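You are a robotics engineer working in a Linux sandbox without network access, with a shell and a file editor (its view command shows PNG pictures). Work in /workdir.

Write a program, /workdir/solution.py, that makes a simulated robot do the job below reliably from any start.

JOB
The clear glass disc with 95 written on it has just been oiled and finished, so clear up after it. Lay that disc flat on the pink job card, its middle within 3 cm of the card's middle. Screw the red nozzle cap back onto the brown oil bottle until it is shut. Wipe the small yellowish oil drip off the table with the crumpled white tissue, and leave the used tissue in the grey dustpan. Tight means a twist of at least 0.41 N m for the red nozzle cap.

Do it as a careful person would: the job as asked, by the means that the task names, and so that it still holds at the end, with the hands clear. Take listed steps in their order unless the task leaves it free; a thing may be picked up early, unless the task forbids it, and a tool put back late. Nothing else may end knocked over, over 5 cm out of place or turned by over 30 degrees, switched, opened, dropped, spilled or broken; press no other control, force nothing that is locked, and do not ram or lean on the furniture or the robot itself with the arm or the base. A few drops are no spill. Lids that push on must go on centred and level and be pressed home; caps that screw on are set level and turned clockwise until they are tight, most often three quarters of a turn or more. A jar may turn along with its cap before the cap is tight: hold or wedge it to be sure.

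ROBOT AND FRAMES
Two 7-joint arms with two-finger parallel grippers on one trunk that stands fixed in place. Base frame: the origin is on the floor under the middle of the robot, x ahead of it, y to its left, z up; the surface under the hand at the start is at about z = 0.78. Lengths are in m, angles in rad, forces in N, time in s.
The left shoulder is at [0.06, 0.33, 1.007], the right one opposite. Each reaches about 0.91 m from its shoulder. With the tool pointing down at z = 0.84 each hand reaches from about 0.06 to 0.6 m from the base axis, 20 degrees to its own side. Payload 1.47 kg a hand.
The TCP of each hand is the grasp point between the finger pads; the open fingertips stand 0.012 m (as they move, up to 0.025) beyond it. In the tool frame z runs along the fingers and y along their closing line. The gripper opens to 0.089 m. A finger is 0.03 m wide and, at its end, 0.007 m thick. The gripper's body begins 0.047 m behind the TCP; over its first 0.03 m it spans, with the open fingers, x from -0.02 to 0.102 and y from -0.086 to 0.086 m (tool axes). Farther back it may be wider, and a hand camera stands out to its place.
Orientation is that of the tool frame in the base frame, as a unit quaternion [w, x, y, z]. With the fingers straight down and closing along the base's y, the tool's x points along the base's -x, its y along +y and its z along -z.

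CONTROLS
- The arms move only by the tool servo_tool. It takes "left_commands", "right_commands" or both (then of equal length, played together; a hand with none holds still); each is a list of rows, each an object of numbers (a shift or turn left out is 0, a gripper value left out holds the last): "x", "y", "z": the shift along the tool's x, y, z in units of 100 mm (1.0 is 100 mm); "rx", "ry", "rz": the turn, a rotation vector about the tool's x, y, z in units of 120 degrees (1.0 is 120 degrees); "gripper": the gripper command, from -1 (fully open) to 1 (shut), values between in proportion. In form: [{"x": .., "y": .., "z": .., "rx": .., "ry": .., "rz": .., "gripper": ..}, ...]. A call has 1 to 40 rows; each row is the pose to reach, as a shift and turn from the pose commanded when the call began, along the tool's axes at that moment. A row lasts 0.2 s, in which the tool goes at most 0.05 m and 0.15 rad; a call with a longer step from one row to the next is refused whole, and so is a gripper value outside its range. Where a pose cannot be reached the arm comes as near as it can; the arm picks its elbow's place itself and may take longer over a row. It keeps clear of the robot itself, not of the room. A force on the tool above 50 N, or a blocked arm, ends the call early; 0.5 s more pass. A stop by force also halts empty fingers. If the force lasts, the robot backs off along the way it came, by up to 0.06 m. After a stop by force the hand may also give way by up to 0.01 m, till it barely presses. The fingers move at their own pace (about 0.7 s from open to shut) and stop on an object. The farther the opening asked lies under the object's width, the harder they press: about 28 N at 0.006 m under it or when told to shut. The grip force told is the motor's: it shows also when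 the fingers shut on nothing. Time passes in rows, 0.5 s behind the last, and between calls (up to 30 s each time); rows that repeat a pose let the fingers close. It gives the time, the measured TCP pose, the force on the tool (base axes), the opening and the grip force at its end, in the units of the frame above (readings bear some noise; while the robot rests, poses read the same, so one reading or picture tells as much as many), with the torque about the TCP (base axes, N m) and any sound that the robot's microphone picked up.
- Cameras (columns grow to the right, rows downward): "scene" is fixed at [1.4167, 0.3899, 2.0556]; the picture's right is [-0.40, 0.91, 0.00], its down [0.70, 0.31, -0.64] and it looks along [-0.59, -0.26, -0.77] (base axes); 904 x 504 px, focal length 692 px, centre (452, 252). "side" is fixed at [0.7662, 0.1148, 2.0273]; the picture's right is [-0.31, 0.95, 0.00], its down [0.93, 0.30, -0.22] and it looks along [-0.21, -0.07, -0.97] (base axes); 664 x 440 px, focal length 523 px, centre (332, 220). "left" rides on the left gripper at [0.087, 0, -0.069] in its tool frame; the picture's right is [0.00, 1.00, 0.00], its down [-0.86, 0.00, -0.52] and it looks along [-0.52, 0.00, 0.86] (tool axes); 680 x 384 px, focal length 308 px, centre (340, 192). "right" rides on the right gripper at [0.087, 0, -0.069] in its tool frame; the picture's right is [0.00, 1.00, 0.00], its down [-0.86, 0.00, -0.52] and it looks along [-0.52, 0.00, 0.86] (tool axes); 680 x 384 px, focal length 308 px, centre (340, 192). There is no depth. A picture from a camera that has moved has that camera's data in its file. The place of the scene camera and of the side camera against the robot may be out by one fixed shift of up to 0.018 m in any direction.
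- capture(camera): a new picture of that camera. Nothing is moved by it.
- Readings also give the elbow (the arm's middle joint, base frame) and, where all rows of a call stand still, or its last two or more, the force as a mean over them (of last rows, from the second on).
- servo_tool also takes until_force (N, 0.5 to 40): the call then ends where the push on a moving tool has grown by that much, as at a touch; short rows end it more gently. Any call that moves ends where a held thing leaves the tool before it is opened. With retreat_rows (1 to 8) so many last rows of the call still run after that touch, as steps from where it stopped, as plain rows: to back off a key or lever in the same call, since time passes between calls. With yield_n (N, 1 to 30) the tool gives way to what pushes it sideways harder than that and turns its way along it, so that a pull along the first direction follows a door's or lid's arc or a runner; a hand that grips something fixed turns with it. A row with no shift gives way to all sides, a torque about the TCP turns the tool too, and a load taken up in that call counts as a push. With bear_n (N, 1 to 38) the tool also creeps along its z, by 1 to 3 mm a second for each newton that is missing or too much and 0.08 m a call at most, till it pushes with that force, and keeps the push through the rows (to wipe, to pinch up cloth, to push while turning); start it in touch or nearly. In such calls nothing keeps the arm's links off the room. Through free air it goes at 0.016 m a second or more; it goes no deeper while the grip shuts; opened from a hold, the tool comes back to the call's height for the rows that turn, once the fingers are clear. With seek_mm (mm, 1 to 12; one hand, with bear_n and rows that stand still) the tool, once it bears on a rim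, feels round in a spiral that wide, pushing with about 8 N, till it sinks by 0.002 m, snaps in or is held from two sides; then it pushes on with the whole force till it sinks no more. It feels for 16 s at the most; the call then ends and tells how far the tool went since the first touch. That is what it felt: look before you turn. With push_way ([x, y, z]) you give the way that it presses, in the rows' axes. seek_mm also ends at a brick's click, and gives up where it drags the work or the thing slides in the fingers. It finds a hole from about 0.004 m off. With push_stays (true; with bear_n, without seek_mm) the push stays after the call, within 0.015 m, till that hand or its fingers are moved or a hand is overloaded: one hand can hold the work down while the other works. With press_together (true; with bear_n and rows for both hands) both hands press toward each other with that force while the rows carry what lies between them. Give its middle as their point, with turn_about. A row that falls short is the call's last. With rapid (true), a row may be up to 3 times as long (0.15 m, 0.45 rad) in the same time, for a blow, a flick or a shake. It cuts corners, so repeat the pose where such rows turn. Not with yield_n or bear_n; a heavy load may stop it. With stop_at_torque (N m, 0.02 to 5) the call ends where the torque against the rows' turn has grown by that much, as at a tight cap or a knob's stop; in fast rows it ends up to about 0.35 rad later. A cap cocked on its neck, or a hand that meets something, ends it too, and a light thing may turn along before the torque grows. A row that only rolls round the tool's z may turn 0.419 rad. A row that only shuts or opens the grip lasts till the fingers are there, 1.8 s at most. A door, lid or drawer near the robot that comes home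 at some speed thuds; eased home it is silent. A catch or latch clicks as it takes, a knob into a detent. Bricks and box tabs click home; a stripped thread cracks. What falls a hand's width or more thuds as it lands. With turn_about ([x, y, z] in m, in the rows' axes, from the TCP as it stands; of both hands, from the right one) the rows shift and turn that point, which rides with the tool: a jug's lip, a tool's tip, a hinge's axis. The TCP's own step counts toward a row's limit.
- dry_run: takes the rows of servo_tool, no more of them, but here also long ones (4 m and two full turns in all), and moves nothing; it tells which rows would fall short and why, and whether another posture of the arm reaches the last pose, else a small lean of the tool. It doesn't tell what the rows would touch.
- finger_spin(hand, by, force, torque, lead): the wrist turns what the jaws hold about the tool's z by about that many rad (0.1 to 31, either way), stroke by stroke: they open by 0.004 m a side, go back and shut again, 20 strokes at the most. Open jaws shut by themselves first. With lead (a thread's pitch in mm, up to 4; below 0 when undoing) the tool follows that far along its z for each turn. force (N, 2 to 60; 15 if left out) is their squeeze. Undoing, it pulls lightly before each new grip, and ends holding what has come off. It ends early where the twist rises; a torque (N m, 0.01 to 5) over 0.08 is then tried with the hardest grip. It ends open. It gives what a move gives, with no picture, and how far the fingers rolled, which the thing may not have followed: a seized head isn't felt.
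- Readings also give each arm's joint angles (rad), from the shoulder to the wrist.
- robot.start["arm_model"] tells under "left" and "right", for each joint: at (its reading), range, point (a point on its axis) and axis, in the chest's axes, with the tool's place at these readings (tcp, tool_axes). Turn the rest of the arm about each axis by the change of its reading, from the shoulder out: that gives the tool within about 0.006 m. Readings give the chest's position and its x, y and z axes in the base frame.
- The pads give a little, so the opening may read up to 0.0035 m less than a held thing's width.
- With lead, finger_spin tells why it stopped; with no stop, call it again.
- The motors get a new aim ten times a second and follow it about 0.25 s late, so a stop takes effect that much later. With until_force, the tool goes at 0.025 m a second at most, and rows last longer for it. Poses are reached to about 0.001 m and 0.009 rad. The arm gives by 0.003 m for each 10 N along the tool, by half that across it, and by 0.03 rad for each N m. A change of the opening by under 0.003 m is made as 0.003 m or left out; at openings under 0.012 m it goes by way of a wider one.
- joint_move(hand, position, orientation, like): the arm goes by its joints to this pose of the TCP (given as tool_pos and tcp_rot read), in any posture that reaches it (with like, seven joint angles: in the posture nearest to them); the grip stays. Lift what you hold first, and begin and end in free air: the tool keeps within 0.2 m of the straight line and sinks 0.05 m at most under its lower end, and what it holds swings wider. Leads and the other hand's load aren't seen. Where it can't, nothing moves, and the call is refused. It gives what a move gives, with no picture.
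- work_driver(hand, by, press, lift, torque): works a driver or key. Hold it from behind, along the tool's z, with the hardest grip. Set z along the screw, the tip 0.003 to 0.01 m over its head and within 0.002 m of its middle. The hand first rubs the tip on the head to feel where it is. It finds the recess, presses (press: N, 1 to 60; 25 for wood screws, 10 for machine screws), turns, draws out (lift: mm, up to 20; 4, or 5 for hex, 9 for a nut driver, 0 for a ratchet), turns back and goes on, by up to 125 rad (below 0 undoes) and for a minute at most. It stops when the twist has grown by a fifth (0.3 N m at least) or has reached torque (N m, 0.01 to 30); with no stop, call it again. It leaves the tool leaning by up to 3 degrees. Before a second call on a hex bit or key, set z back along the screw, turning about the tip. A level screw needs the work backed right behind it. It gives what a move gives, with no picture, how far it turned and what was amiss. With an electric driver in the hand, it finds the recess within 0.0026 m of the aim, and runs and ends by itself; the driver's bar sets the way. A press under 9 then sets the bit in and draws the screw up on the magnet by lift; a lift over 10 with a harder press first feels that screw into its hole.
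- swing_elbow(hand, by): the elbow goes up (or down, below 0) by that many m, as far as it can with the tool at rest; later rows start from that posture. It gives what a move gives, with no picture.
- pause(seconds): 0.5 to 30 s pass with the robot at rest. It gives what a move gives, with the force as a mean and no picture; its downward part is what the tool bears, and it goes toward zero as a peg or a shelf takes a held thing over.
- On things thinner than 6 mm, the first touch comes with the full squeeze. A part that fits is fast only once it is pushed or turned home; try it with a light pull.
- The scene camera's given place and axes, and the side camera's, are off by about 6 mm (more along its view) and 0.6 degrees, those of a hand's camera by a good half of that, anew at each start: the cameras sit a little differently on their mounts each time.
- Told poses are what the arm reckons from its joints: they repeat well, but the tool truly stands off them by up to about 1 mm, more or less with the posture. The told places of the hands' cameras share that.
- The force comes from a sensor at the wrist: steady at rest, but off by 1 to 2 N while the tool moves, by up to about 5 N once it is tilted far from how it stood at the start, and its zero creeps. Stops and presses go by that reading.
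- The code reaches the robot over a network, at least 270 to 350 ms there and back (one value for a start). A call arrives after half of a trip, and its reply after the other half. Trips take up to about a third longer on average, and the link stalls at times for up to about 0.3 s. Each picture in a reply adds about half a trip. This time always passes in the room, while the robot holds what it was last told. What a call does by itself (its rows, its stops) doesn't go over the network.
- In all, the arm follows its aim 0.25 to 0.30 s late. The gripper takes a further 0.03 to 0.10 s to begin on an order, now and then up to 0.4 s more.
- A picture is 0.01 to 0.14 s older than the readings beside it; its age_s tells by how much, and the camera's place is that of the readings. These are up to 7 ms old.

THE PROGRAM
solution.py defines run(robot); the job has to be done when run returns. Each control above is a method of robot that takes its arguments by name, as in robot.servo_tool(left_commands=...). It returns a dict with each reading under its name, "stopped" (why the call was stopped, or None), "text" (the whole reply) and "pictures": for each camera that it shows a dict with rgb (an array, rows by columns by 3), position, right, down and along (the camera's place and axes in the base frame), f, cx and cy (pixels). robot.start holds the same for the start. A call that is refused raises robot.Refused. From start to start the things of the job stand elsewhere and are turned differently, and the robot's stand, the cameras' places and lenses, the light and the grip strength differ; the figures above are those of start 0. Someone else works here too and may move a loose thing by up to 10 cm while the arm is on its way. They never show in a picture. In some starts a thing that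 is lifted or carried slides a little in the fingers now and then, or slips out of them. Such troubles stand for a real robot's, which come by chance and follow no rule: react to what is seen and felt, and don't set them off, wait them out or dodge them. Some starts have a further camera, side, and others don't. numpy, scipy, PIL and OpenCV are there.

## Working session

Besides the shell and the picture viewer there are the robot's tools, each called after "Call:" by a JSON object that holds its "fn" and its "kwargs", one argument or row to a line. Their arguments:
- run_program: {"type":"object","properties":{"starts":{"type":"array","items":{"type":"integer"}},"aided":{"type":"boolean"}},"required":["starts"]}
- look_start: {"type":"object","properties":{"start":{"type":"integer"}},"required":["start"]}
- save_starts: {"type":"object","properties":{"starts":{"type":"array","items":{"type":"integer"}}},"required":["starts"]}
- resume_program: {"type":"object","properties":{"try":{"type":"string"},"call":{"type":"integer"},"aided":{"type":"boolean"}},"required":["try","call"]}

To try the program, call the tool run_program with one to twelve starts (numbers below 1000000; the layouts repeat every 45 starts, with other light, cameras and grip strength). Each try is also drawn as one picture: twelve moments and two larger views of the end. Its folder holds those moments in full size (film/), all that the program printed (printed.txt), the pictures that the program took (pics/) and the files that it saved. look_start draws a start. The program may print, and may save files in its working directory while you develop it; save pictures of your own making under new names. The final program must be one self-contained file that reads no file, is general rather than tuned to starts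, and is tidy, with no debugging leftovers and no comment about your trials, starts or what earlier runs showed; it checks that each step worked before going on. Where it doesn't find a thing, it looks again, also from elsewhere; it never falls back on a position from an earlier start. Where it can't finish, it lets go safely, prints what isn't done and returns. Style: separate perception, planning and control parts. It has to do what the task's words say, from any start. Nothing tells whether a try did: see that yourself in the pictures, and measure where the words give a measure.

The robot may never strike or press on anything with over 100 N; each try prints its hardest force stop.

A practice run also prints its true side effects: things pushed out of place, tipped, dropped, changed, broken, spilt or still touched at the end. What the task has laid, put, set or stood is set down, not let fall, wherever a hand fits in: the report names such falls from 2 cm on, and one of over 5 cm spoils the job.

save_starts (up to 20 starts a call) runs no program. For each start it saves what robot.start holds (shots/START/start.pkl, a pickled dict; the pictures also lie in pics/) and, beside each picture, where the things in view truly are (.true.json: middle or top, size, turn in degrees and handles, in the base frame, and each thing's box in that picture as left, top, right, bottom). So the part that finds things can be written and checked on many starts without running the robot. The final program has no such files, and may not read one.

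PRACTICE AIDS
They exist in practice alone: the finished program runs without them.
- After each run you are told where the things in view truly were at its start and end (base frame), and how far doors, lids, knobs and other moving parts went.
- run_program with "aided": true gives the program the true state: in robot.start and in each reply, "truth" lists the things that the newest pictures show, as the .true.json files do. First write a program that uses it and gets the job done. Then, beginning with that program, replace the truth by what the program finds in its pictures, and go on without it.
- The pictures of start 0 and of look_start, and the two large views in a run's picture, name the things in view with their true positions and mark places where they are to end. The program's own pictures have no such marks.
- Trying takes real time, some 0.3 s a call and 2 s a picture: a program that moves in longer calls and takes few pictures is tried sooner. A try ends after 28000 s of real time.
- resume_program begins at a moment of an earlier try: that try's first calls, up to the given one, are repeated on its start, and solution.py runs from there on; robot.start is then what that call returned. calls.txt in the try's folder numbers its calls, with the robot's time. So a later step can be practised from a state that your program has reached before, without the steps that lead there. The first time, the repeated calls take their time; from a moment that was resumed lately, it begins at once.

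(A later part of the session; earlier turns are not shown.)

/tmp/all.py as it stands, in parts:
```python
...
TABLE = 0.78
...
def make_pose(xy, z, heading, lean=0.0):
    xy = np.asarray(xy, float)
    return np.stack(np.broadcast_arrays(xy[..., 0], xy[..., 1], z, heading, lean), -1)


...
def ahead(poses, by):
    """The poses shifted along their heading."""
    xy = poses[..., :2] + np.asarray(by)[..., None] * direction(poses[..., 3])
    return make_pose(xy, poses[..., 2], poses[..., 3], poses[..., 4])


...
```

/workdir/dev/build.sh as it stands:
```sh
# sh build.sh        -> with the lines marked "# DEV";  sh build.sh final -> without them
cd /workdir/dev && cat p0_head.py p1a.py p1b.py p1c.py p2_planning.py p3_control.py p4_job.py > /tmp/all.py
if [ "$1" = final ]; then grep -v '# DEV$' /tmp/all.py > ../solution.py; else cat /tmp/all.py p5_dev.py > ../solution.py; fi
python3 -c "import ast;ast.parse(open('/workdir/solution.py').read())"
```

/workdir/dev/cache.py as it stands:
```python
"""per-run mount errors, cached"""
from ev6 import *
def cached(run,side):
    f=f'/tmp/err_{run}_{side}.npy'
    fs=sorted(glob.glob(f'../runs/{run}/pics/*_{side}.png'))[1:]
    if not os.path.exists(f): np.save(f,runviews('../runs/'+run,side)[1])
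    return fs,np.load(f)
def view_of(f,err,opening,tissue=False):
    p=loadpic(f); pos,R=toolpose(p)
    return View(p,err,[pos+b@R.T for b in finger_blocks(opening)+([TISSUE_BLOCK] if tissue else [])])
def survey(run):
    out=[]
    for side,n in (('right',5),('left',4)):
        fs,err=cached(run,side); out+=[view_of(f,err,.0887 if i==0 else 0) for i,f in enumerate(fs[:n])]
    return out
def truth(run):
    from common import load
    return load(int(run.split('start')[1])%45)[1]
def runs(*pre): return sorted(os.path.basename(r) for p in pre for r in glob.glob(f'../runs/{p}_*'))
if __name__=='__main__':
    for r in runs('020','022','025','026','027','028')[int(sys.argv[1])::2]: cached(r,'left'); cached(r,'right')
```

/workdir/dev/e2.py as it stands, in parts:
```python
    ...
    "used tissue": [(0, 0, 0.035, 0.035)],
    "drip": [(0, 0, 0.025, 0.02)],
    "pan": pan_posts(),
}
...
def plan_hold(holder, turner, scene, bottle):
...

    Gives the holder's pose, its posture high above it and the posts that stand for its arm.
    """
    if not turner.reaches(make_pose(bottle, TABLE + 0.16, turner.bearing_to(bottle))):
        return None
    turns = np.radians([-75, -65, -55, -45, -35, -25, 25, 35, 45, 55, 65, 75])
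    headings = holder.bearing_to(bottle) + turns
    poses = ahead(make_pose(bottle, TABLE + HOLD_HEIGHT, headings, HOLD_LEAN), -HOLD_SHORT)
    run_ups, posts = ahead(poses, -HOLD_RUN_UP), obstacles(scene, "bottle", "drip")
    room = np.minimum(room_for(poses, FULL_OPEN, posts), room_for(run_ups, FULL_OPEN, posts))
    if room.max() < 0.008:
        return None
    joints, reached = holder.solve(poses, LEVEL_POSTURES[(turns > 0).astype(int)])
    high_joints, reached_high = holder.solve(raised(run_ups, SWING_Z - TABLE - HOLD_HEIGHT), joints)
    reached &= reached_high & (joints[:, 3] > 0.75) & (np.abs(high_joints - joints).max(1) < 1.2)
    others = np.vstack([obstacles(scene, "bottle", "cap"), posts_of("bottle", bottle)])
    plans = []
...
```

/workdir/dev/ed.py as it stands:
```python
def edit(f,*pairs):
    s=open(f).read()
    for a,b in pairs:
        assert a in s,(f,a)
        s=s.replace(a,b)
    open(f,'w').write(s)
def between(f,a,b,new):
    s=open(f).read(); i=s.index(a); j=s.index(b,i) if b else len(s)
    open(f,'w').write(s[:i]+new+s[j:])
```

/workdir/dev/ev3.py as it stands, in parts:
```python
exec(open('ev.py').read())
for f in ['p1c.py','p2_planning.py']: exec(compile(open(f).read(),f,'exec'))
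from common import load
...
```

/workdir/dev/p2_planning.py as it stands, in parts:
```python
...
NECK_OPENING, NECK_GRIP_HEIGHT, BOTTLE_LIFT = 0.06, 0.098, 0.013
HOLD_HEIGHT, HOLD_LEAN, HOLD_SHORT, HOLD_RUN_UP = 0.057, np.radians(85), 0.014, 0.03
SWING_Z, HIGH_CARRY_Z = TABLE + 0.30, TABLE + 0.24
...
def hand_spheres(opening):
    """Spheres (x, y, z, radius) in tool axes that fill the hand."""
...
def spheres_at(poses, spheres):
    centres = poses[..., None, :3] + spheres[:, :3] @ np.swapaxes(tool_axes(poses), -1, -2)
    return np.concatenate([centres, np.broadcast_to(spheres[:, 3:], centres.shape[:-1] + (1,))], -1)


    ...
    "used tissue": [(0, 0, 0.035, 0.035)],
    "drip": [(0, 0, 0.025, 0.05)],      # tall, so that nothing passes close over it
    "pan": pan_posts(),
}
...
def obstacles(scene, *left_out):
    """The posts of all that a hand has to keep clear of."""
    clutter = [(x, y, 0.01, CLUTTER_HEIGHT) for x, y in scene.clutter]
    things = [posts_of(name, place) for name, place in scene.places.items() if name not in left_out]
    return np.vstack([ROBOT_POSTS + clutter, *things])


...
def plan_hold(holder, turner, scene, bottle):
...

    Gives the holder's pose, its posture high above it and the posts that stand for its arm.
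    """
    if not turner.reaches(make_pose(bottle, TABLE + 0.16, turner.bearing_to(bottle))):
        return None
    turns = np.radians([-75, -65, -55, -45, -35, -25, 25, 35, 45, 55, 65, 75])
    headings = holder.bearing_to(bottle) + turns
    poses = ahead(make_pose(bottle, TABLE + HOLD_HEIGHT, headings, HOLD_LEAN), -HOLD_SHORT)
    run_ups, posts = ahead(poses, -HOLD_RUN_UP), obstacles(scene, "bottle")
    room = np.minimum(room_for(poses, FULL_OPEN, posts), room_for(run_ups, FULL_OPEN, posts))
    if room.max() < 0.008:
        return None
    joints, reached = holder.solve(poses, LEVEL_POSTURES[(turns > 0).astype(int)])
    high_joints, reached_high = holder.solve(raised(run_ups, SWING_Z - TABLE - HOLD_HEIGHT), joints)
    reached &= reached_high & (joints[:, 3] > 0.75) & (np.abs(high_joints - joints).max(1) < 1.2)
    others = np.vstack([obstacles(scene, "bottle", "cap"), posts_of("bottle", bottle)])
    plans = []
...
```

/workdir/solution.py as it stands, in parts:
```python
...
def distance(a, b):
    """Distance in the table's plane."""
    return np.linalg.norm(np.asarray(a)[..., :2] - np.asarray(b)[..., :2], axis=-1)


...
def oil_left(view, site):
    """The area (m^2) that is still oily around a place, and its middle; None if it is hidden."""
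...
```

Call:
{"fn": "resume_program", "kwargs": {
  "try": "033_start181",
  "call": 46
}}

```text
start 181: the program ran to its end; ended at 187 s after 32 calls; force stops 0; side effects: none; picture: runs/040_start181/film.png
truly, at the start (base frame, m): seamed glass disc middle [0.392, 0.244, 0.782], turned -19.0 degrees; job card middle [0.231, 0.297, 0.781], turned -166.0 degrees; oil bottle middle [0.392, 0.06, 0.834], turned 134.0 degrees; crumpled tissue middle [0.484, -0.3, 0.796], its own corners [[0.455, -0.275, 0.78], [0.461, -0.329, 0.792], [0.506, -0.32, 0.78], [0.51, -0.29, 0.79]], 26% lying open; dustpan top [0.87, -0.09, 0.786], turned 53.0 degrees; curled sandpaper middle [0.571, -0.132, 0.801], its own corners [[0.608, -0.157, 0.83], [0.533, -0.11, 0.83], [0.542, -0.094, 0.81], [0.618, -0.14, 0.809]], 36% lying open; red nozzle cap middle [0.49, 0.29, 0.802], turned -90.0 degrees
truly, at the end (base frame, m): seamed glass disc middle [0.231, 0.298, 0.785], turned -19.0 degrees; job card middle [0.231, 0.297, 0.781], turned -166.0 degrees; oil bottle middle [0.392, 0.06, 0.834], turned 134.0 degrees; crumpled tissue middle [0.484, -0.3, 0.796], its own corners [[0.455, -0.275, 0.78], [0.461, -0.329, 0.792], [0.506, -0.32, 0.78], [0.51, -0.29, 0.79]], 26% lying open; dustpan top [0.87, -0.09, 0.786], turned 53.0 degrees; curled sandpaper middle [0.571, -0.132, 0.801], its own corners [[0.608, -0.157, 0.83], [0.533, -0.11, 0.83], [0.542, -0.094, 0.81], [0.618, -0.14, 0.809]], 36% lying open; red nozzle cap middle [0.49, 0.29, 0.802], turned -90.0 degrees
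0.01 0.010400000000000013
0.008 0.008699999999999979
0.006 0.005499999999999998
0.004 0.003899999999999952
0.002 0.0018999999999999503
0.0 0.00030000000000001553
```

```bash
cd /workdir/dev; cp final_v2.py ../solution.py; python3 - <<'EOF'
import cv2,glob,numpy as np
fs=sorted(glob.glob('/workdir/runs/040_start181/drip_*.png'))
top=np.hstack([cv2.imread(f)[:200,:200] for f in fs])
ps=sorted(glob.glob('/workdir/runs/039_start226/pics/*_left.png')); ps=[p for p in ps if 45<int(p.split('/')[-1][:3])<75][:6]; print([p[-12:] for p in ps])
ims=[cv2.resize(cv2.imread(p),(400,226)) for p in ps]; ims+= [ims[0]*0]*(6-len(ims))
cv2.imwrite('m.png',np.vstack([top,np.hstack(ims[:3]),np.hstack(ims[3:])]))
EOF
```

```text
['047_left.png', '050_left.png', '054_left.png', '056_left.png', '068_left.png', '071_left.png']
```

View /workdir/dev/m.png

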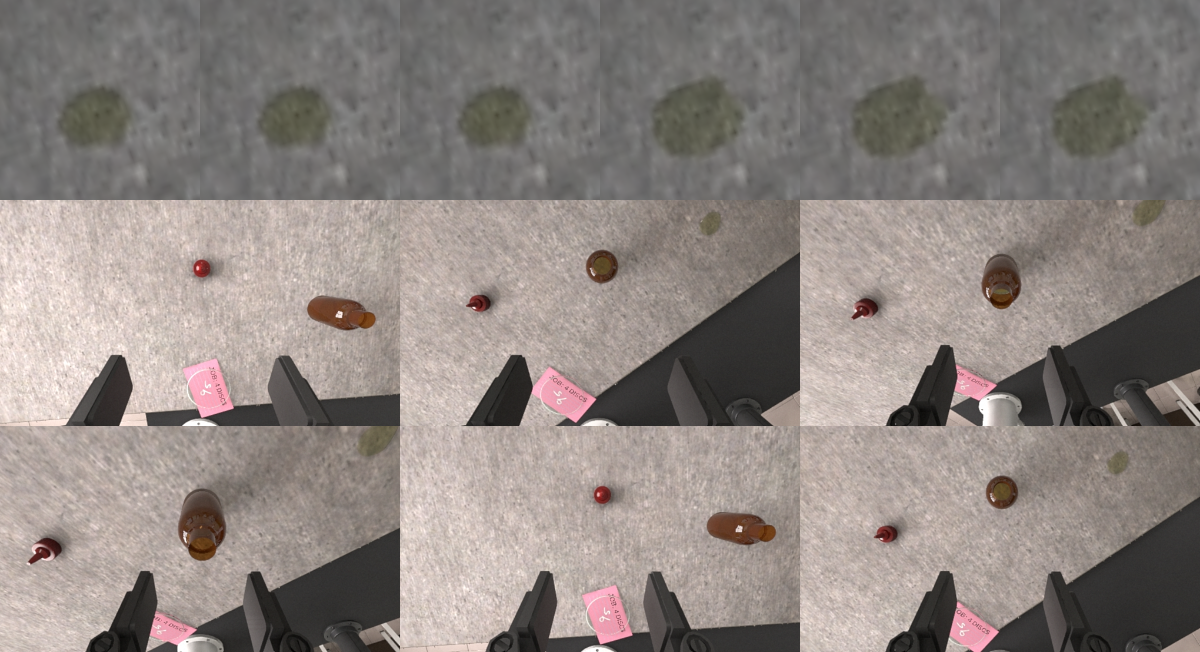

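```bash
cd /workdir/dev; cat > ev27.py <<'EOF'
from ev3 import *
for h,lean,short in ((.057,85,.014),(.064,85,.014),(.064,85,.016),(.061,83,.016),(.057,81,.018)):
    H=spheres_at(ahead(make_pose((0,0),TABLE+h,0.,np.radians(lean)),-short),hand_spheres(.05))
    out=[]
    for turn in range(0,181,30):
        Lh=spheres_at(make_pose((0,0),TABLE+.095+.003+.025,np.radians(turn)),hand_spheres(.041))
        g=np.linalg.norm(H[:,None,:3]-Lh[None,:,:3],axis=2)-H[:,None,3]-Lh[None,:,3]
        out.append(g.min())
    print(h,lean,short,np.round(np.array(out)*1000),'low %.4f'%(H[:,2]-H[:,3]-TABLE).min())
EOF
python3 ev27.py; python3 - <<'EOF'
from ed import edit
edit('p2_planning.py',('''    "drip": [(0, 0, 0.025, 0.05)],      # tall, so that nothing passes close over it
''','''    "drip": [(0, 0, 0.025, 0.02)],
'''),
('''ahead(poses, -HOLD_RUN_UP), obstacles(scene, "bottle")''','''ahead(poses, -HOLD_RUN_UP), obstacles(scene, "bottle", "drip")'''),
('HOLD_RUN_UP = 0.057,','HOLD_RUN_UP = 0.064,'))
EOF
python3 ev3.py | sed 's/ [0-9.]*s$//' > /tmp/plan_after.txt; diff /tmp/plan_before.txt /tmp/plan_after.txt | grep '^[<>]' | sed 's/disc.*| shift/shift/; s/| tissue.*//'
```

```text
0.057 85 0.014 [27. 27. 15.  8. 15. 17. -3.] low 0.0069
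0.064 85 0.014 [20. 21. 14.  4. 14. 13. -9.] low 0.0139
0.064 85 0.016 [ 21.  21.  15.   6.  15.  13. -10.] low 0.0139
0.061 83 0.016 [23. 23. 12.  3. 12. 13. -8.] low 0.0145
0.057 81 0.018 [28. 27. 12.  3. 12. 14. -6.] low 0.0141
<  2 shift 0.070 turn  25 
>  2 shift 0.070 turn -25 
< 13 shift 0.035 turn  25 
> 13 shift 0.000 turn  25 
< 17 shift 0.100 turn -35 
< 18 shift 0.000 turn -35 
> 17 shift 0.100 turn  45 
> 18 shift 0.000 turn -25 
< 23 shift 0.000 turn -45 
< 24 shift 0.035 turn -25 
> 23 shift 0.000 turn -35 
> 24 shift 0.000 turn  55 
< 32 shift 0.035 turn  25 
> 32 shift 0.035 turn  55 
< 35 shift 0.000 turn  25 
> 35 shift 0.000 turn -25 
< 38 shift 0.035 turn  25 
> 38 shift 0.000 turn  35 
< 41 shift 0.035 turn -35 
> 41 shift 0.000 turn -25 
< 43 shift 0.000 turn  25 
> 43 shift 0.035 turn  25 
```

```bash
cd /workdir/dev; sh build.sh final; cp ../solution.py final_v3.py; diff final_v1.py final_v3.py
```

```text
695c695
< HOLD_HEIGHT, HOLD_LEAN, HOLD_SHORT, HOLD_RUN_UP = 0.057, np.radians(85), 0.014, 0.03
---
> HOLD_HEIGHT, HOLD_LEAN, HOLD_SHORT, HOLD_RUN_UP = 0.064, np.radians(85), 0.014, 0.03
1248c1248
< SCREWING_TORQUE, PROOF_TORQUE = 0.55, 0.47
---
> SCREWING_TORQUE, PROOF_TORQUE, UNDOING_TORQUE = 0.5, 0.47, 1.1
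1624c1624
<                 hand.spin(-self.turned - 1.0, 2 * SCREWING_TORQUE)
---
>                 hand.spin(-self.turned - 1.0, UNDOING_TORQUE)
```

Call:
{"fn": "run_program", "kwargs": {
  "starts": [227,238,242,243,249,251,257,260,263,266,268,271]
}}

```text
start 227: the program ran to its end; ended at 373 s after 147 calls; force stops 0; side effects: none; picture: runs/041_start227/film.png
truly, at the start (base frame, m): seamed glass disc middle [0.325, 0.148, 0.782], turned 43.0 degrees; job card middle [0.308, 0.441, 0.781], turned -68.0 degrees; oil bottle middle [0.716, 0.292, 0.834], turned 46.0 degrees; crumpled tissue middle [0.534, -0.25, 0.796], its own corners [[0.505, -0.225, 0.78], [0.511, -0.279, 0.792], [0.556, -0.27, 0.78], [0.56, -0.24, 0.79]], 26% lying open; dustpan top [0.911, -0.146, 0.785], turned 172.0 degrees; red nozzle cap middle [0.54, 0.34, 0.802], turned -90.0 degrees; curled sandpaper middle [0.621, -0.082, 0.801], its own corners [[0.658, -0.107, 0.83], [0.583, -0.06, 0.83], [0.592, -0.044, 0.81], [0.668, -0.09, 0.809]], 36% lying open
truly, at the end (base frame, m): seamed glass disc middle [0.305, 0.442, 0.785], turned 43.0 degrees; job card middle [0.308, 0.441, 0.781], turned -68.0 degrees; oil bottle middle [0.716, 0.291, 0.834], turned 43.0 degrees; crumpled tissue middle [0.882, -0.161, 0.79], its own corners [[0.849, -0.149, 0.792], [0.877, -0.177, 0.784], [0.896, -0.158, 0.789], [0.896, -0.149, 0.791]], 15% lying open; dustpan top [0.911, -0.146, 0.785], turned 172.0 degrees; half grindstone middle [0.651, -0.535, 0.796], turned -90.0 degrees
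truly, parts that move: tape hook slides from 0 (shut) to 46 (open) mm: -0 at the start, -0 to -0 on the way, -0 at the end
All done.

start 238: the program ran to its end; ended at 277 s after 111 calls; force stops 0; side effects: none; picture: runs/041_start238/film.png
truly, at the start (base frame, m): seamed glass disc middle [0.423, -0.099, 0.782], turned 175.0 degrees; job card middle [0.381, 0.305, 0.781], turned -61.0 degrees; oil bottle middle [0.63, 0.182, 0.834], turned -117.0 degrees; crumpled tissue middle [0.484, -0.35, 0.796], its own corners [[0.455, -0.325, 0.78], [0.461, -0.379, 0.792], [0.506, -0.37, 0.78], [0.51, -0.34, 0.79]], 26% lying open; dustpan top [0.774, -0.137, 0.786], turned 87.0 degrees; curled sandpaper middle [0.571, -0.182, 0.801], its own corners [[0.608, -0.207, 0.83], [0.533, -0.16, 0.83], [0.542, -0.144, 0.81], [0.617, -0.19, 0.809]], 36% lying open; red nozzle cap middle [0.49, 0.24, 0.802], turned -90.0 degrees
truly, at the end (base frame, m): seamed glass disc middle [0.383, 0.303, 0.785], turned 174.0 degrees; job card middle [0.381, 0.305, 0.781], turned -61.0 degrees; oil bottle middle [0.631, 0.183, 0.834], turned -120.0 degrees; crumpled tissue middle [0.754, -0.113, 0.788], its own corners [[0.724, -0.099, 0.798], [0.733, -0.132, 0.79], [0.77, -0.127, 0.785], [0.768, -0.103, 0.789]], 14% lying open; dustpan top [0.774, -0.137, 0.786], turned 87.0 degrees; half grindstone middle [0.601, -0.635, 0.796], turned -90.0 degrees
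All done.

start 242: the program ran to its end; ended at 350 s after 145 calls; force stops 0; side effects: none; picture: runs/041_start242/film.png
truly, at the start (base frame, m): seamed glass disc middle [0.348, 0.009, 0.782], turned 29.0 degrees; job card middle [0.365, 0.206, 0.781], turned -47.0 degrees; oil bottle middle [0.599, 0.311, 0.834], turned 129.0 degrees; crumpled tissue middle [0.534, -0.35, 0.796], its own corners [[0.505, -0.325, 0.78], [0.511, -0.379, 0.792], [0.556, -0.37, 0.78], [0.56, -0.34, 0.79]], 26% lying open; dustpan top [0.954, -0.209, 0.785], turned 180.0 degrees; red nozzle cap middle [0.54, 0.24, 0.802], turned -90.0 degrees; curled sandpaper middle [0.621, -0.182, 0.801], its own corners [[0.658, -0.207, 0.83], [0.583, -0.16, 0.83], [0.592, -0.144, 0.81], [0.667, -0.19, 0.809]], 36% lying open
truly, at the end (base frame, m): seamed glass disc middle [0.367, 0.206, 0.785], turned 31.0 degrees; job card middle [0.365, 0.206, 0.781], turned -47.0 degrees; oil bottle middle [0.606, 0.312, 0.834], turned 130.0 degrees; crumpled tissue middle [0.934, -0.227, 0.789], its own corners [[0.904, -0.22, 0.786], [0.921, -0.247, 0.794], [0.957, -0.239, 0.792], [0.948, -0.213, 0.788]], 15% lying open; dustpan top [0.954, -0.209, 0.785], turned 180.0 degrees; red nozzle cap middle [0.606, 0.312, 0.898], turned -97.0 degrees
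truly, parts that move: tape hook slides from 0 (shut) to 46 (open) mm: -0 at the start, -0 to -0 on the way, -0 at the end
All done.

start 243: the program ran to its end; ended at 297 s after 116 calls; force stops 0; side effects: none; picture: runs/041_start243/film.png
truly, at the start (base frame, m): seamed glass disc middle [0.313, 0.136, 0.782], turned 164.0 degrees; job card middle [0.394, 0.534, 0.781], turned -107.0 degrees; oil bottle middle [0.587, 0.191, 0.834], turned 14.0 degrees; crumpled tissue middle [0.484, -0.25, 0.796], its own corners [[0.455, -0.225, 0.78], [0.461, -0.279, 0.792], [0.506, -0.27, 0.78], [0.51, -0.24, 0.79]], 26% lying open; dustpan top [0.938, -0.114, 0.785], turned 42.0 degrees; curled sandpaper middle [0.571, -0.082, 0.801], its own corners [[0.608, -0.107, 0.83], [0.533, -0.06, 0.83], [0.542, -0.044, 0.81], [0.618, -0.09, 0.809]], 36% lying open; red nozzle cap middle [0.49, 0.34, 0.802], turned -90.0 degrees
truly, at the end (base frame, m): seamed glass disc middle [0.396, 0.534, 0.785], turned 166.0 degrees; job card middle [0.394, 0.534, 0.781], turned -107.0 degrees; oil bottle middle [0.585, 0.19, 0.834], turned 5.0 degrees; crumpled tissue middle [0.905, -0.077, 0.79], its own corners [[0.88, -0.052, 0.79], [0.899, -0.081, 0.784], [0.93, -0.08, 0.799], [0.92, -0.065, 0.792]], 15% lying open; dustpan top [0.938, -0.114, 0.785], turned 42.0 degrees; half grindstone middle [0.601, -0.535, 0.796], turned -90.0 degrees; water bottle middle [0.438, -0.86, 0.869], turned -70.0 degrees
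All done.

start 249: the program ran to its end; ended at 339 s after 140 calls; force stops 0; side effects: none; picture: runs/041_start249/film.png
truly, at the start (base frame, m): seamed glass disc middle [0.275, -0.015, 0.782], turned 9.0 degrees; job card middle [0.234, 0.406, 0.781], turned 18.0 degrees; oil bottle middle [0.625, 0.193, 0.834], turned 60.0 degrees; crumpled tissue middle [0.484, -0.3, 0.796], its own corners [[0.455, -0.275, 0.78], [0.461, -0.329, 0.792], [0.506, -0.32, 0.78], [0.51, -0.29, 0.79]], 26% lying open; dustpan top [0.864, -0.247, 0.785], turned -6.0 degrees; curled sandpaper middle [0.571, -0.132, 0.801], its own corners [[0.608, -0.157, 0.83], [0.533, -0.11, 0.83], [0.542, -0.094, 0.81], [0.618, -0.14, 0.809]], 36% lying open; red nozzle cap middle [0.49, 0.29, 0.802], turned -90.0 degrees
truly, at the end (base frame, m): seamed glass disc middle [0.233, 0.405, 0.785], turned 9.0 degrees; job card middle [0.234, 0.406, 0.781], turned 18.0 degrees; oil bottle middle [0.632, 0.192, 0.834], turned 51.0 degrees; crumpled tissue middle [0.872, -0.243, 0.79], its own corners [[0.846, -0.216, 0.79], [0.856, -0.265, 0.788], [0.899, -0.256, 0.789], [0.887, -0.234, 0.79]], 18% lying open; dustpan top [0.864, -0.247, 0.785], turned -6.0 degrees; half grindstone middle [0.601, -0.585, 0.796], turned -90.0 degrees; blue bottle cap middle [0.438, -0.91, 0.953], turned -70.0 degrees
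truly, parts that move: clip lever turns from -5 (shut) to 30 (open) degrees: -1.1 at the start, -1.1 to -1.1 on the way, -1.1 at the end
All done.

start 251: the program ran to its end; ended at 284 s after 115 calls; force stops 0; side effects: none; picture: runs/041_start251/film.png
truly, at the start (base frame, m): seamed glass disc middle [0.251, -0.025, 0.782], turned -150.0 degrees; job card middle [0.361, 0.4, 0.781], turned 110.0 degrees; oil bottle middle [0.364, 0.029, 0.834], turned 179.0 degrees; crumpled tissue middle [0.484, -0.3, 0.796], its own corners [[0.455, -0.275, 0.78], [0.461, -0.329, 0.792], [0.506, -0.32, 0.78], [0.51, -0.29, 0.79]], 26% lying open; dustpan top [0.88, -0.176, 0.785], turned -67.0 degrees; curled sandpaper middle [0.571, -0.132, 0.801], its own corners [[0.608, -0.157, 0.83], [0.533, -0.11, 0.83], [0.542, -0.094, 0.81], [0.618, -0.14, 0.809]], 36% lying open; red nozzle cap middle [0.49, 0.29, 0.802], turned -90.0 degrees
truly, at the end (base frame, m): seamed glass disc middle [0.361, 0.4, 0.785], turned -134.0 degrees; job card middle [0.361, 0.4, 0.781], turned 110.0 degrees; oil bottle middle [0.364, 0.027, 0.834], turned 168.0 degrees; crumpled tissue middle [0.867, -0.194, 0.789], its own corners [[0.84, -0.171, 0.791], [0.854, -0.217, 0.789], [0.891, -0.196, 0.794], [0.879, -0.181, 0.787]], 17% lying open; dustpan top [0.88, -0.176, 0.785], turned -67.0 degrees; half grindstone middle [0.601, -0.585, 0.796], turned -90.0 degrees; blue bottle cap middle [0.438, -0.91, 0.953], turned -70.0 degrees
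truly, parts that move: tape hook slides from 0 (shut) to 46 (open) mm: -0 at the start, -0 to -0 on the way, -0 at the end
All done.

start 257: the program ran to its end; ended at 352 s after 145 calls; force stops 0; side effects: none; picture: runs/041_start257/film.png
truly, at the start (base frame, m): seamed glass disc middle [0.314, 0.063, 0.782], turned -111.0 degrees; job card middle [0.212, 0.285, 0.781], turned 85.0 degrees; oil bottle middle [0.601, 0.214, 0.834], turned -122.0 degrees; crumpled tissue middle [0.484, -0.3, 0.796], its own corners [[0.455, -0.275, 0.78], [0.461, -0.329, 0.792], [0.506, -0.32, 0.78], [0.51, -0.29, 0.79]], 26% lying open; dustpan top [0.777, -0.07, 0.786], turned 104.0 degrees; red nozzle cap middle [0.49, 0.29, 0.802], turned -90.0 degrees; curled sandpaper middle [0.571, -0.132, 0.801], its own corners [[0.608, -0.157, 0.83], [0.533, -0.11, 0.83], [0.542, -0.094, 0.81], [0.618, -0.14, 0.809]], 36% lying open
truly, at the end (base frame, m): seamed glass disc middle [0.211, 0.286, 0.785], turned -110.0 degrees; job card middle [0.212, 0.285, 0.781], turned 85.0 degrees; oil bottle middle [0.606, 0.213, 0.834], turned -124.0 degrees; crumpled tissue middle [0.777, -0.041, 0.788], its own corners [[0.746, -0.034, 0.798], [0.765, -0.064, 0.789], [0.799, -0.043, 0.788], [0.792, -0.03, 0.789]], 14% lying open; dustpan top [0.777, -0.07, 0.786], turned 104.0 degrees; half grindstone middle [0.601, -0.585, 0.796], turned -90.0 degrees
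All done.

start 260: the program ran to its end; ended at 273 s after 111 calls; force stops 0; side effects: none; picture: runs/041_start260/film.png
truly, at the start (base frame, m): seamed glass disc middle [0.238, 0.186, 0.782], turned -12.0 degrees; job card middle [0.339, 0.437, 0.781], turned -79.0 degrees; oil bottle middle [0.37, 0.265, 0.834], turned -27.0 degrees; crumpled tissue middle [0.484, -0.3, 0.796], its own corners [[0.455, -0.275, 0.78], [0.461, -0.329, 0.792], [0.506, -0.32, 0.78], [0.51, -0.29, 0.79]], 26% lying open; dustpan top [0.856, -0.171, 0.785], turned 145.0 degrees; red nozzle cap middle [0.49, 0.29, 0.802], turned -90.0 degrees; curled sandpaper middle [0.571, -0.132, 0.801], its own corners [[0.608, -0.157, 0.83], [0.533, -0.11, 0.83], [0.542, -0.094, 0.81], [0.618, -0.14, 0.809]], 36% lying open; paint marker middle [0.71, 0.61, 0.789], turned -15.0 degrees
truly, at the end (base frame, m): seamed glass disc middle [0.334, 0.429, 0.785], turned -72.0 degrees; job card middle [0.339, 0.437, 0.781], turned -79.0 degrees; oil bottle middle [0.371, 0.264, 0.834], turned -29.0 degrees; crumpled tissue middle [0.833, -0.176, 0.788], its own corners [[0.808, -0.149, 0.789], [0.823, -0.199, 0.786], [0.854, -0.179, 0.787], [0.847, -0.165, 0.786]], 17% lying open; dustpan top [0.856, -0.171, 0.785], turned 145.0 degrees; red nozzle cap middle [0.371, 0.264, 0.898], turned 51.0 degrees; half grindstone middle [0.601, -0.585, 0.796], turned -90.0 degrees
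Setback: the disc is not in the left hand.
All done.

start 263: the program ran to its end; ended at 292 s after 112 calls; force stops 0; side effects: none; picture: runs/041_start263/film.png
truly, at the start (base frame, m): seamed glass disc middle [0.371, -0.057, 0.782], turned 73.0 degrees; job card middle [0.346, 0.409, 0.781], turned 74.0 degrees; oil bottle middle [0.662, 0.215, 0.834], turned 128.0 degrees; crumpled tissue middle [0.534, -0.35, 0.796], its own corners [[0.505, -0.325, 0.78], [0.511, -0.379, 0.792], [0.556, -0.37, 0.78], [0.56, -0.34, 0.79]], 26% lying open; dustpan top [0.989, -0.235, 0.785], turned -110.0 degrees; red nozzle cap middle [0.54, 0.24, 0.802], turned -90.0 degrees; curled sandpaper middle [0.621, -0.182, 0.801], its own corners [[0.658, -0.207, 0.83], [0.583, -0.16, 0.83], [0.592, -0.144, 0.81], [0.668, -0.19, 0.809]], 36% lying open
truly, at the end (base frame, m): seamed glass disc middle [0.351, 0.407, 0.785], turned 72.0 degrees; job card middle [0.346, 0.409, 0.781], turned 74.0 degrees; oil bottle middle [0.66, 0.216, 0.834], turned 129.0 degrees; crumpled tissue middle [0.937, -0.251, 0.791], its own corners [[0.903, -0.239, 0.791], [0.925, -0.272, 0.789], [0.96, -0.266, 0.796], [0.95, -0.24, 0.789]], 15% lying open; dustpan top [0.989, -0.235, 0.785], turned -110.0 degrees
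truly, parts that move: tape hook slides from 0 (shut) to 46 (open) mm: -0 at the start, -0 to -0 on the way, -0 at the end
All done.

start 266: the program ran to its end; ended at 282 s after 115 calls; force stops 0; side effects: none; picture: runs/041_start266/film.png
truly, at the start (base frame, m): seamed glass disc middle [0.35, -0.017, 0.782], turned -49.0 degrees; job card middle [0.368, 0.177, 0.781], turned 1.0 degrees; oil bottle middle [0.393, 0.284, 0.834], turned 177.0 degrees; crumpled tissue middle [0.484, -0.35, 0.796], its own corners [[0.455, -0.325, 0.78], [0.461, -0.379, 0.792], [0.506, -0.37, 0.78], [0.51, -0.34, 0.79]], 26% lying open; dustpan top [0.963, -0.203, 0.785], turned -76.0 degrees; red nozzle cap middle [0.49, 0.24, 0.802], turned -90.0 degrees; curled sandpaper middle [0.571, -0.182, 0.801], its own corners [[0.608, -0.207, 0.83], [0.533, -0.16, 0.83], [0.542, -0.144, 0.81], [0.617, -0.19, 0.809]], 36% lying open
truly, at the end (base frame, m): seamed glass disc middle [0.368, 0.176, 0.785], turned -51.0 degrees; job card middle [0.368, 0.177, 0.781], turned 1.0 degrees; oil bottle middle [0.395, 0.284, 0.834], turned 170.0 degrees; crumpled tissue middle [0.935, -0.242, 0.787], its own corners [[0.91, -0.22, 0.8], [0.919, -0.261, 0.787], [0.958, -0.241, 0.785], [0.948, -0.232, 0.786]], 16% lying open; dustpan top [0.963, -0.203, 0.785], turned -76.0 degrees; red nozzle cap middle [0.395, 0.284, 0.898], turned 50.0 degrees; half grindstone middle [0.601, -0.635, 0.796], turned -90.0 degrees
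truly, parts that move: tape hook slides from 0 (shut) to 46 (open) mm: -0 at the start, -0 to -0 on the way, -0 at the end
All done.

start 268: the program ran to its end; ended at 272 s after 113 calls; force stops 0; side effects: none; picture: runs/041_start268/film.png
truly, at the start (base frame, m): seamed glass disc middle [0.372, 0.094, 0.782], turned 18.0 degrees; job card middle [0.354, 0.328, 0.781], turned -17.0 degrees; oil bottle middle [0.629, 0.239, 0.834], turned -102.0 degrees; crumpled tissue middle [0.534, -0.3, 0.796], its own corners [[0.505, -0.275, 0.78], [0.511, -0.329, 0.792], [0.556, -0.32, 0.78], [0.56, -0.29, 0.79]], 26% lying open; dustpan top [0.886, -0.165, 0.785], turned -72.0 degrees; red nozzle cap middle [0.54, 0.29, 0.802], turned -90.0 degrees; curled sandpaper middle [0.621, -0.132, 0.801], its own corners [[0.658, -0.157, 0.83], [0.583, -0.11, 0.83], [0.592, -0.094, 0.81], [0.668, -0.14, 0.809]], 36% lying open
truly, at the end (base frame, m): seamed glass disc middle [0.357, 0.327, 0.785], turned 19.0 degrees; job card middle [0.354, 0.328, 0.781], turned -17.0 degrees; oil bottle middle [0.63, 0.237, 0.834], turned -98.0 degrees; crumpled tissue middle [0.872, -0.182, 0.79], its own corners [[0.84, -0.165, 0.791], [0.863, -0.206, 0.793], [0.895, -0.186, 0.795], [0.885, -0.171, 0.788]], 18% lying open; dustpan top [0.886, -0.165, 0.785], turned -72.0 degrees; half grindstone middle [0.651, -0.585, 0.796], turned -90.0 degrees
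All done.

start 271: the program ran to its end; ended at 261 s after 109 calls; force stops 0; side effects: none; picture: runs/041_start271/film.png
truly, at the start (base frame, m): seamed glass disc middle [0.392, 0.244, 0.782], turned -19.0 degrees; job card middle [0.231, 0.297, 0.781], turned -166.0 degrees; oil bottle middle [0.392, 0.06, 0.834], turned 134.0 degrees; crumpled tissue middle [0.484, -0.3, 0.796], its own corners [[0.455, -0.275, 0.78], [0.461, -0.329, 0.792], [0.506, -0.32, 0.78], [0.51, -0.29, 0.79]], 26% lying open; dustpan top [0.87, -0.09, 0.786], turned 53.0 degrees; red nozzle cap middle [0.49, 0.29, 0.802], turned -90.0 degrees; curled sandpaper middle [0.571, -0.132, 0.801], its own corners [[0.608, -0.157, 0.83], [0.533, -0.11, 0.83], [0.542, -0.094, 0.81], [0.618, -0.14, 0.809]], 36% lying open
truly, at the end (base frame, m): seamed glass disc middle [0.229, 0.299, 0.785], turned -19.0 degrees; job card middle [0.231, 0.297, 0.781], turned -166.0 degrees; oil bottle middle [0.391, 0.061, 0.834], turned 128.0 degrees; crumpled tissue middle [0.865, -0.033, 0.79], its own corners [[0.834, -0.017, 0.791], [0.858, -0.048, 0.785], [0.873, -0.039, 0.788], [0.876, -0.018, 0.791]], 15% lying open; dustpan top [0.87, -0.09, 0.786], turned 53.0 degrees; half grindstone middle [0.601, -0.585, 0.796], turned -90.0 degrees; blue bottle cap middle [0.438, -0.91, 0.953], turned -70.0 degrees
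All done.
```

```bash
cd /workdir/dev; (python3 -c "
from cache import *
for r in runs('041')[::2]: cached(r,'left'); cached(r,'right')" &
python3 -c "
from cache import *
for r in runs('041')[1::2]: cached(r,'left'); cached(r,'right')"; wait); python3 ev23.py 041 0 6 | sed 's/np.float64//g'; cp m.png m1.png; python3 ev23.py 041 6 12| sed 's/np.float64//g'; cp m.png m2.png; for r in ../runs/041_*; do echo -n "$(basename $r) spins $(grep -c finger_spin $r/calls.txt): "; grep -B1 finger_spin $r/calls.txt | awk '{printf "%s ", $2}'; echo; done
```

```text
041_start227 cap foot [(0.0985), (0.0959)] oil [1256, 0]
041_start238 cap foot [(0.0977), (0.095)] oil [1268, 0]
041_start242 cap foot [(0.0983), (0.0954)] oil [1264, 0]
041_start243 cap foot [(0.0977), (0.0945)] oil [1252, 0]
041_start249 cap foot [(0.0986), (0.0953)] oil [1232, 0]
041_start251 cap foot [(0.0983), (0.096)] oil [2104, 0]
041_start257 cap foot [(0.0987), (0.096)] oil [1244, 0]
041_start260 cap foot [(0.0982), (0.0952)] oil [1248, 0]
041_start263 cap foot [(0.0982), (0.0954)] oil [1256, 0]
041_start266 cap foot [(0.0978), (0.095)] oil [1256, 0]
041_start268 cap foot [(0.0978), (0.0943)] oil [1244, 0]
041_start271 cap foot [(0.098), (0.0961)] oil [1260, 0]
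041_start227 spins 1: 206.8 233.3 
041_start238 spins 1: 149.2 167.0 
041_start242 spins 1: 189.8 207.6 
041_start243 spins 1: 153.9 179.8 
041_start249 spins 1: 178.7 196.6 
041_start251 spins 1: 156.2 174.0 
041_start257 spins 1: 181.4 208.3 
041_start260 spins 1: 143.5 161.1 
041_start263 spins 1: 150.3 176.7 
041_start266 spins 1: 140.2 166.7 
041_start268 spins 1: 142.7 160.3 
041_start271 spins 1: 135.4 153.1 
```

View /workdir/dev/m1.png

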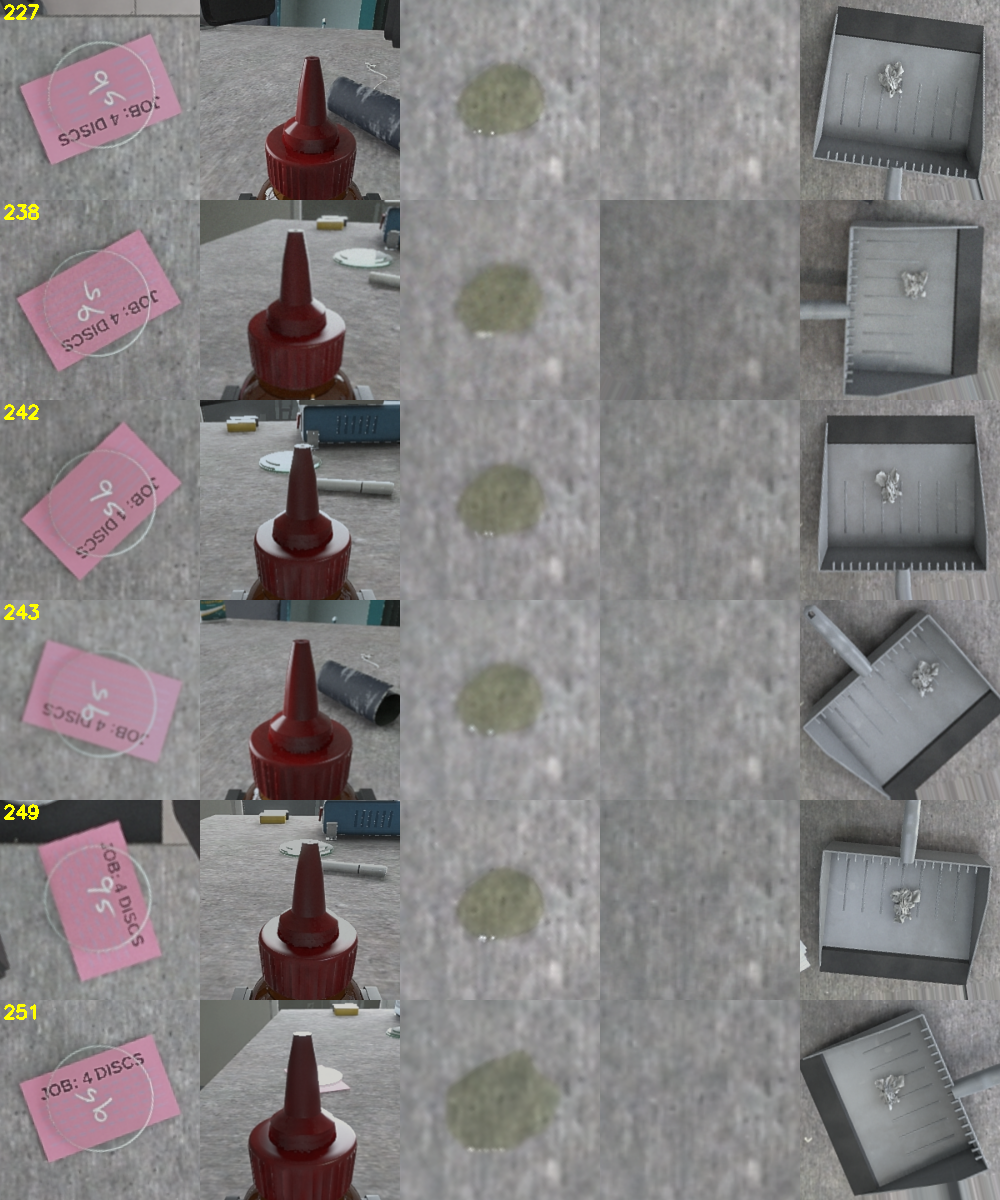

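View /workdir/dev/m2.png

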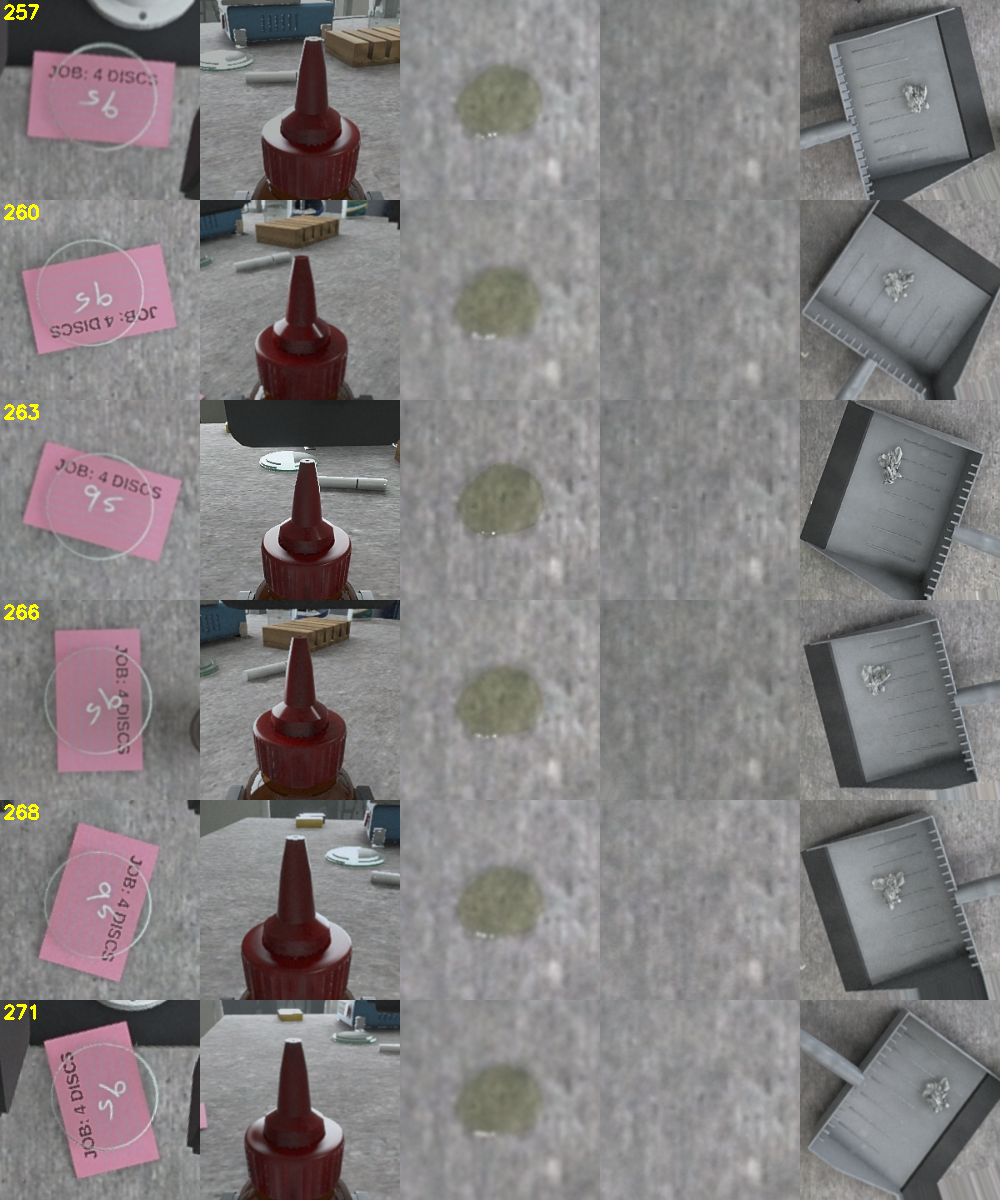

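```bash
cd /workdir/dev; cat > ev28.py <<'EOF'
from cache import *
run='041_start251'; T=truth(run); site=np.array(T['crumpled tissue']['centre'][:2])+[-.155,.15]; out=[]
for side in ('left','right'):
    fs,err=cached(run,side)
    for f in fs:
        v=view_of(f,err,0.05); r=oil_left(v,site)
        if r and distance(v.camera.position,site)<.45: out.append((os.path.basename(f)[:-4],round(r[0]*1e6),np.round(v.camera.position,2).tolist()))
for o in sorted(out): print(*o)
print(sorted(os.path.basename(f)[:-4] for f in glob.glob(f'../runs/{run}/pics/*.png')))
EOF
python3 ev28.py; cmp ../solution.py final_v3.py && echo same
```

```text
004_right 1264 [0.29, -0.17, 1.16]
007_right 1268 [0.43, -0.23, 1.17]
015_left 1272 [0.27, 0.15, 1.19]
018_left 1264 [0.29, 0.17, 1.18]
029_left 1100 [0.14, -0.09, 1.05]
031_left 1248 [0.14, -0.09, 0.92]
108_right 2104 [0.34, -0.14, 1.13]
127_right 0 [0.29, -0.15, 1.03]
['000_left', '000_right', '000_scene', '000_side', '001_right', '004_right', '007_right', '010_right', '012_right', '015_left', '018_left', '021_left', '023_left', '029_left', '031_left', '048_left', '050_left', '053_left', '058_left', '065_right', '067_right', '076_left', '078_left', '084_left', '088_right', '091_right', '100_right', '108_right', '111_right', '113_right', '127_right', '129_right', '136_right', '138_right', '142_left']
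same
```

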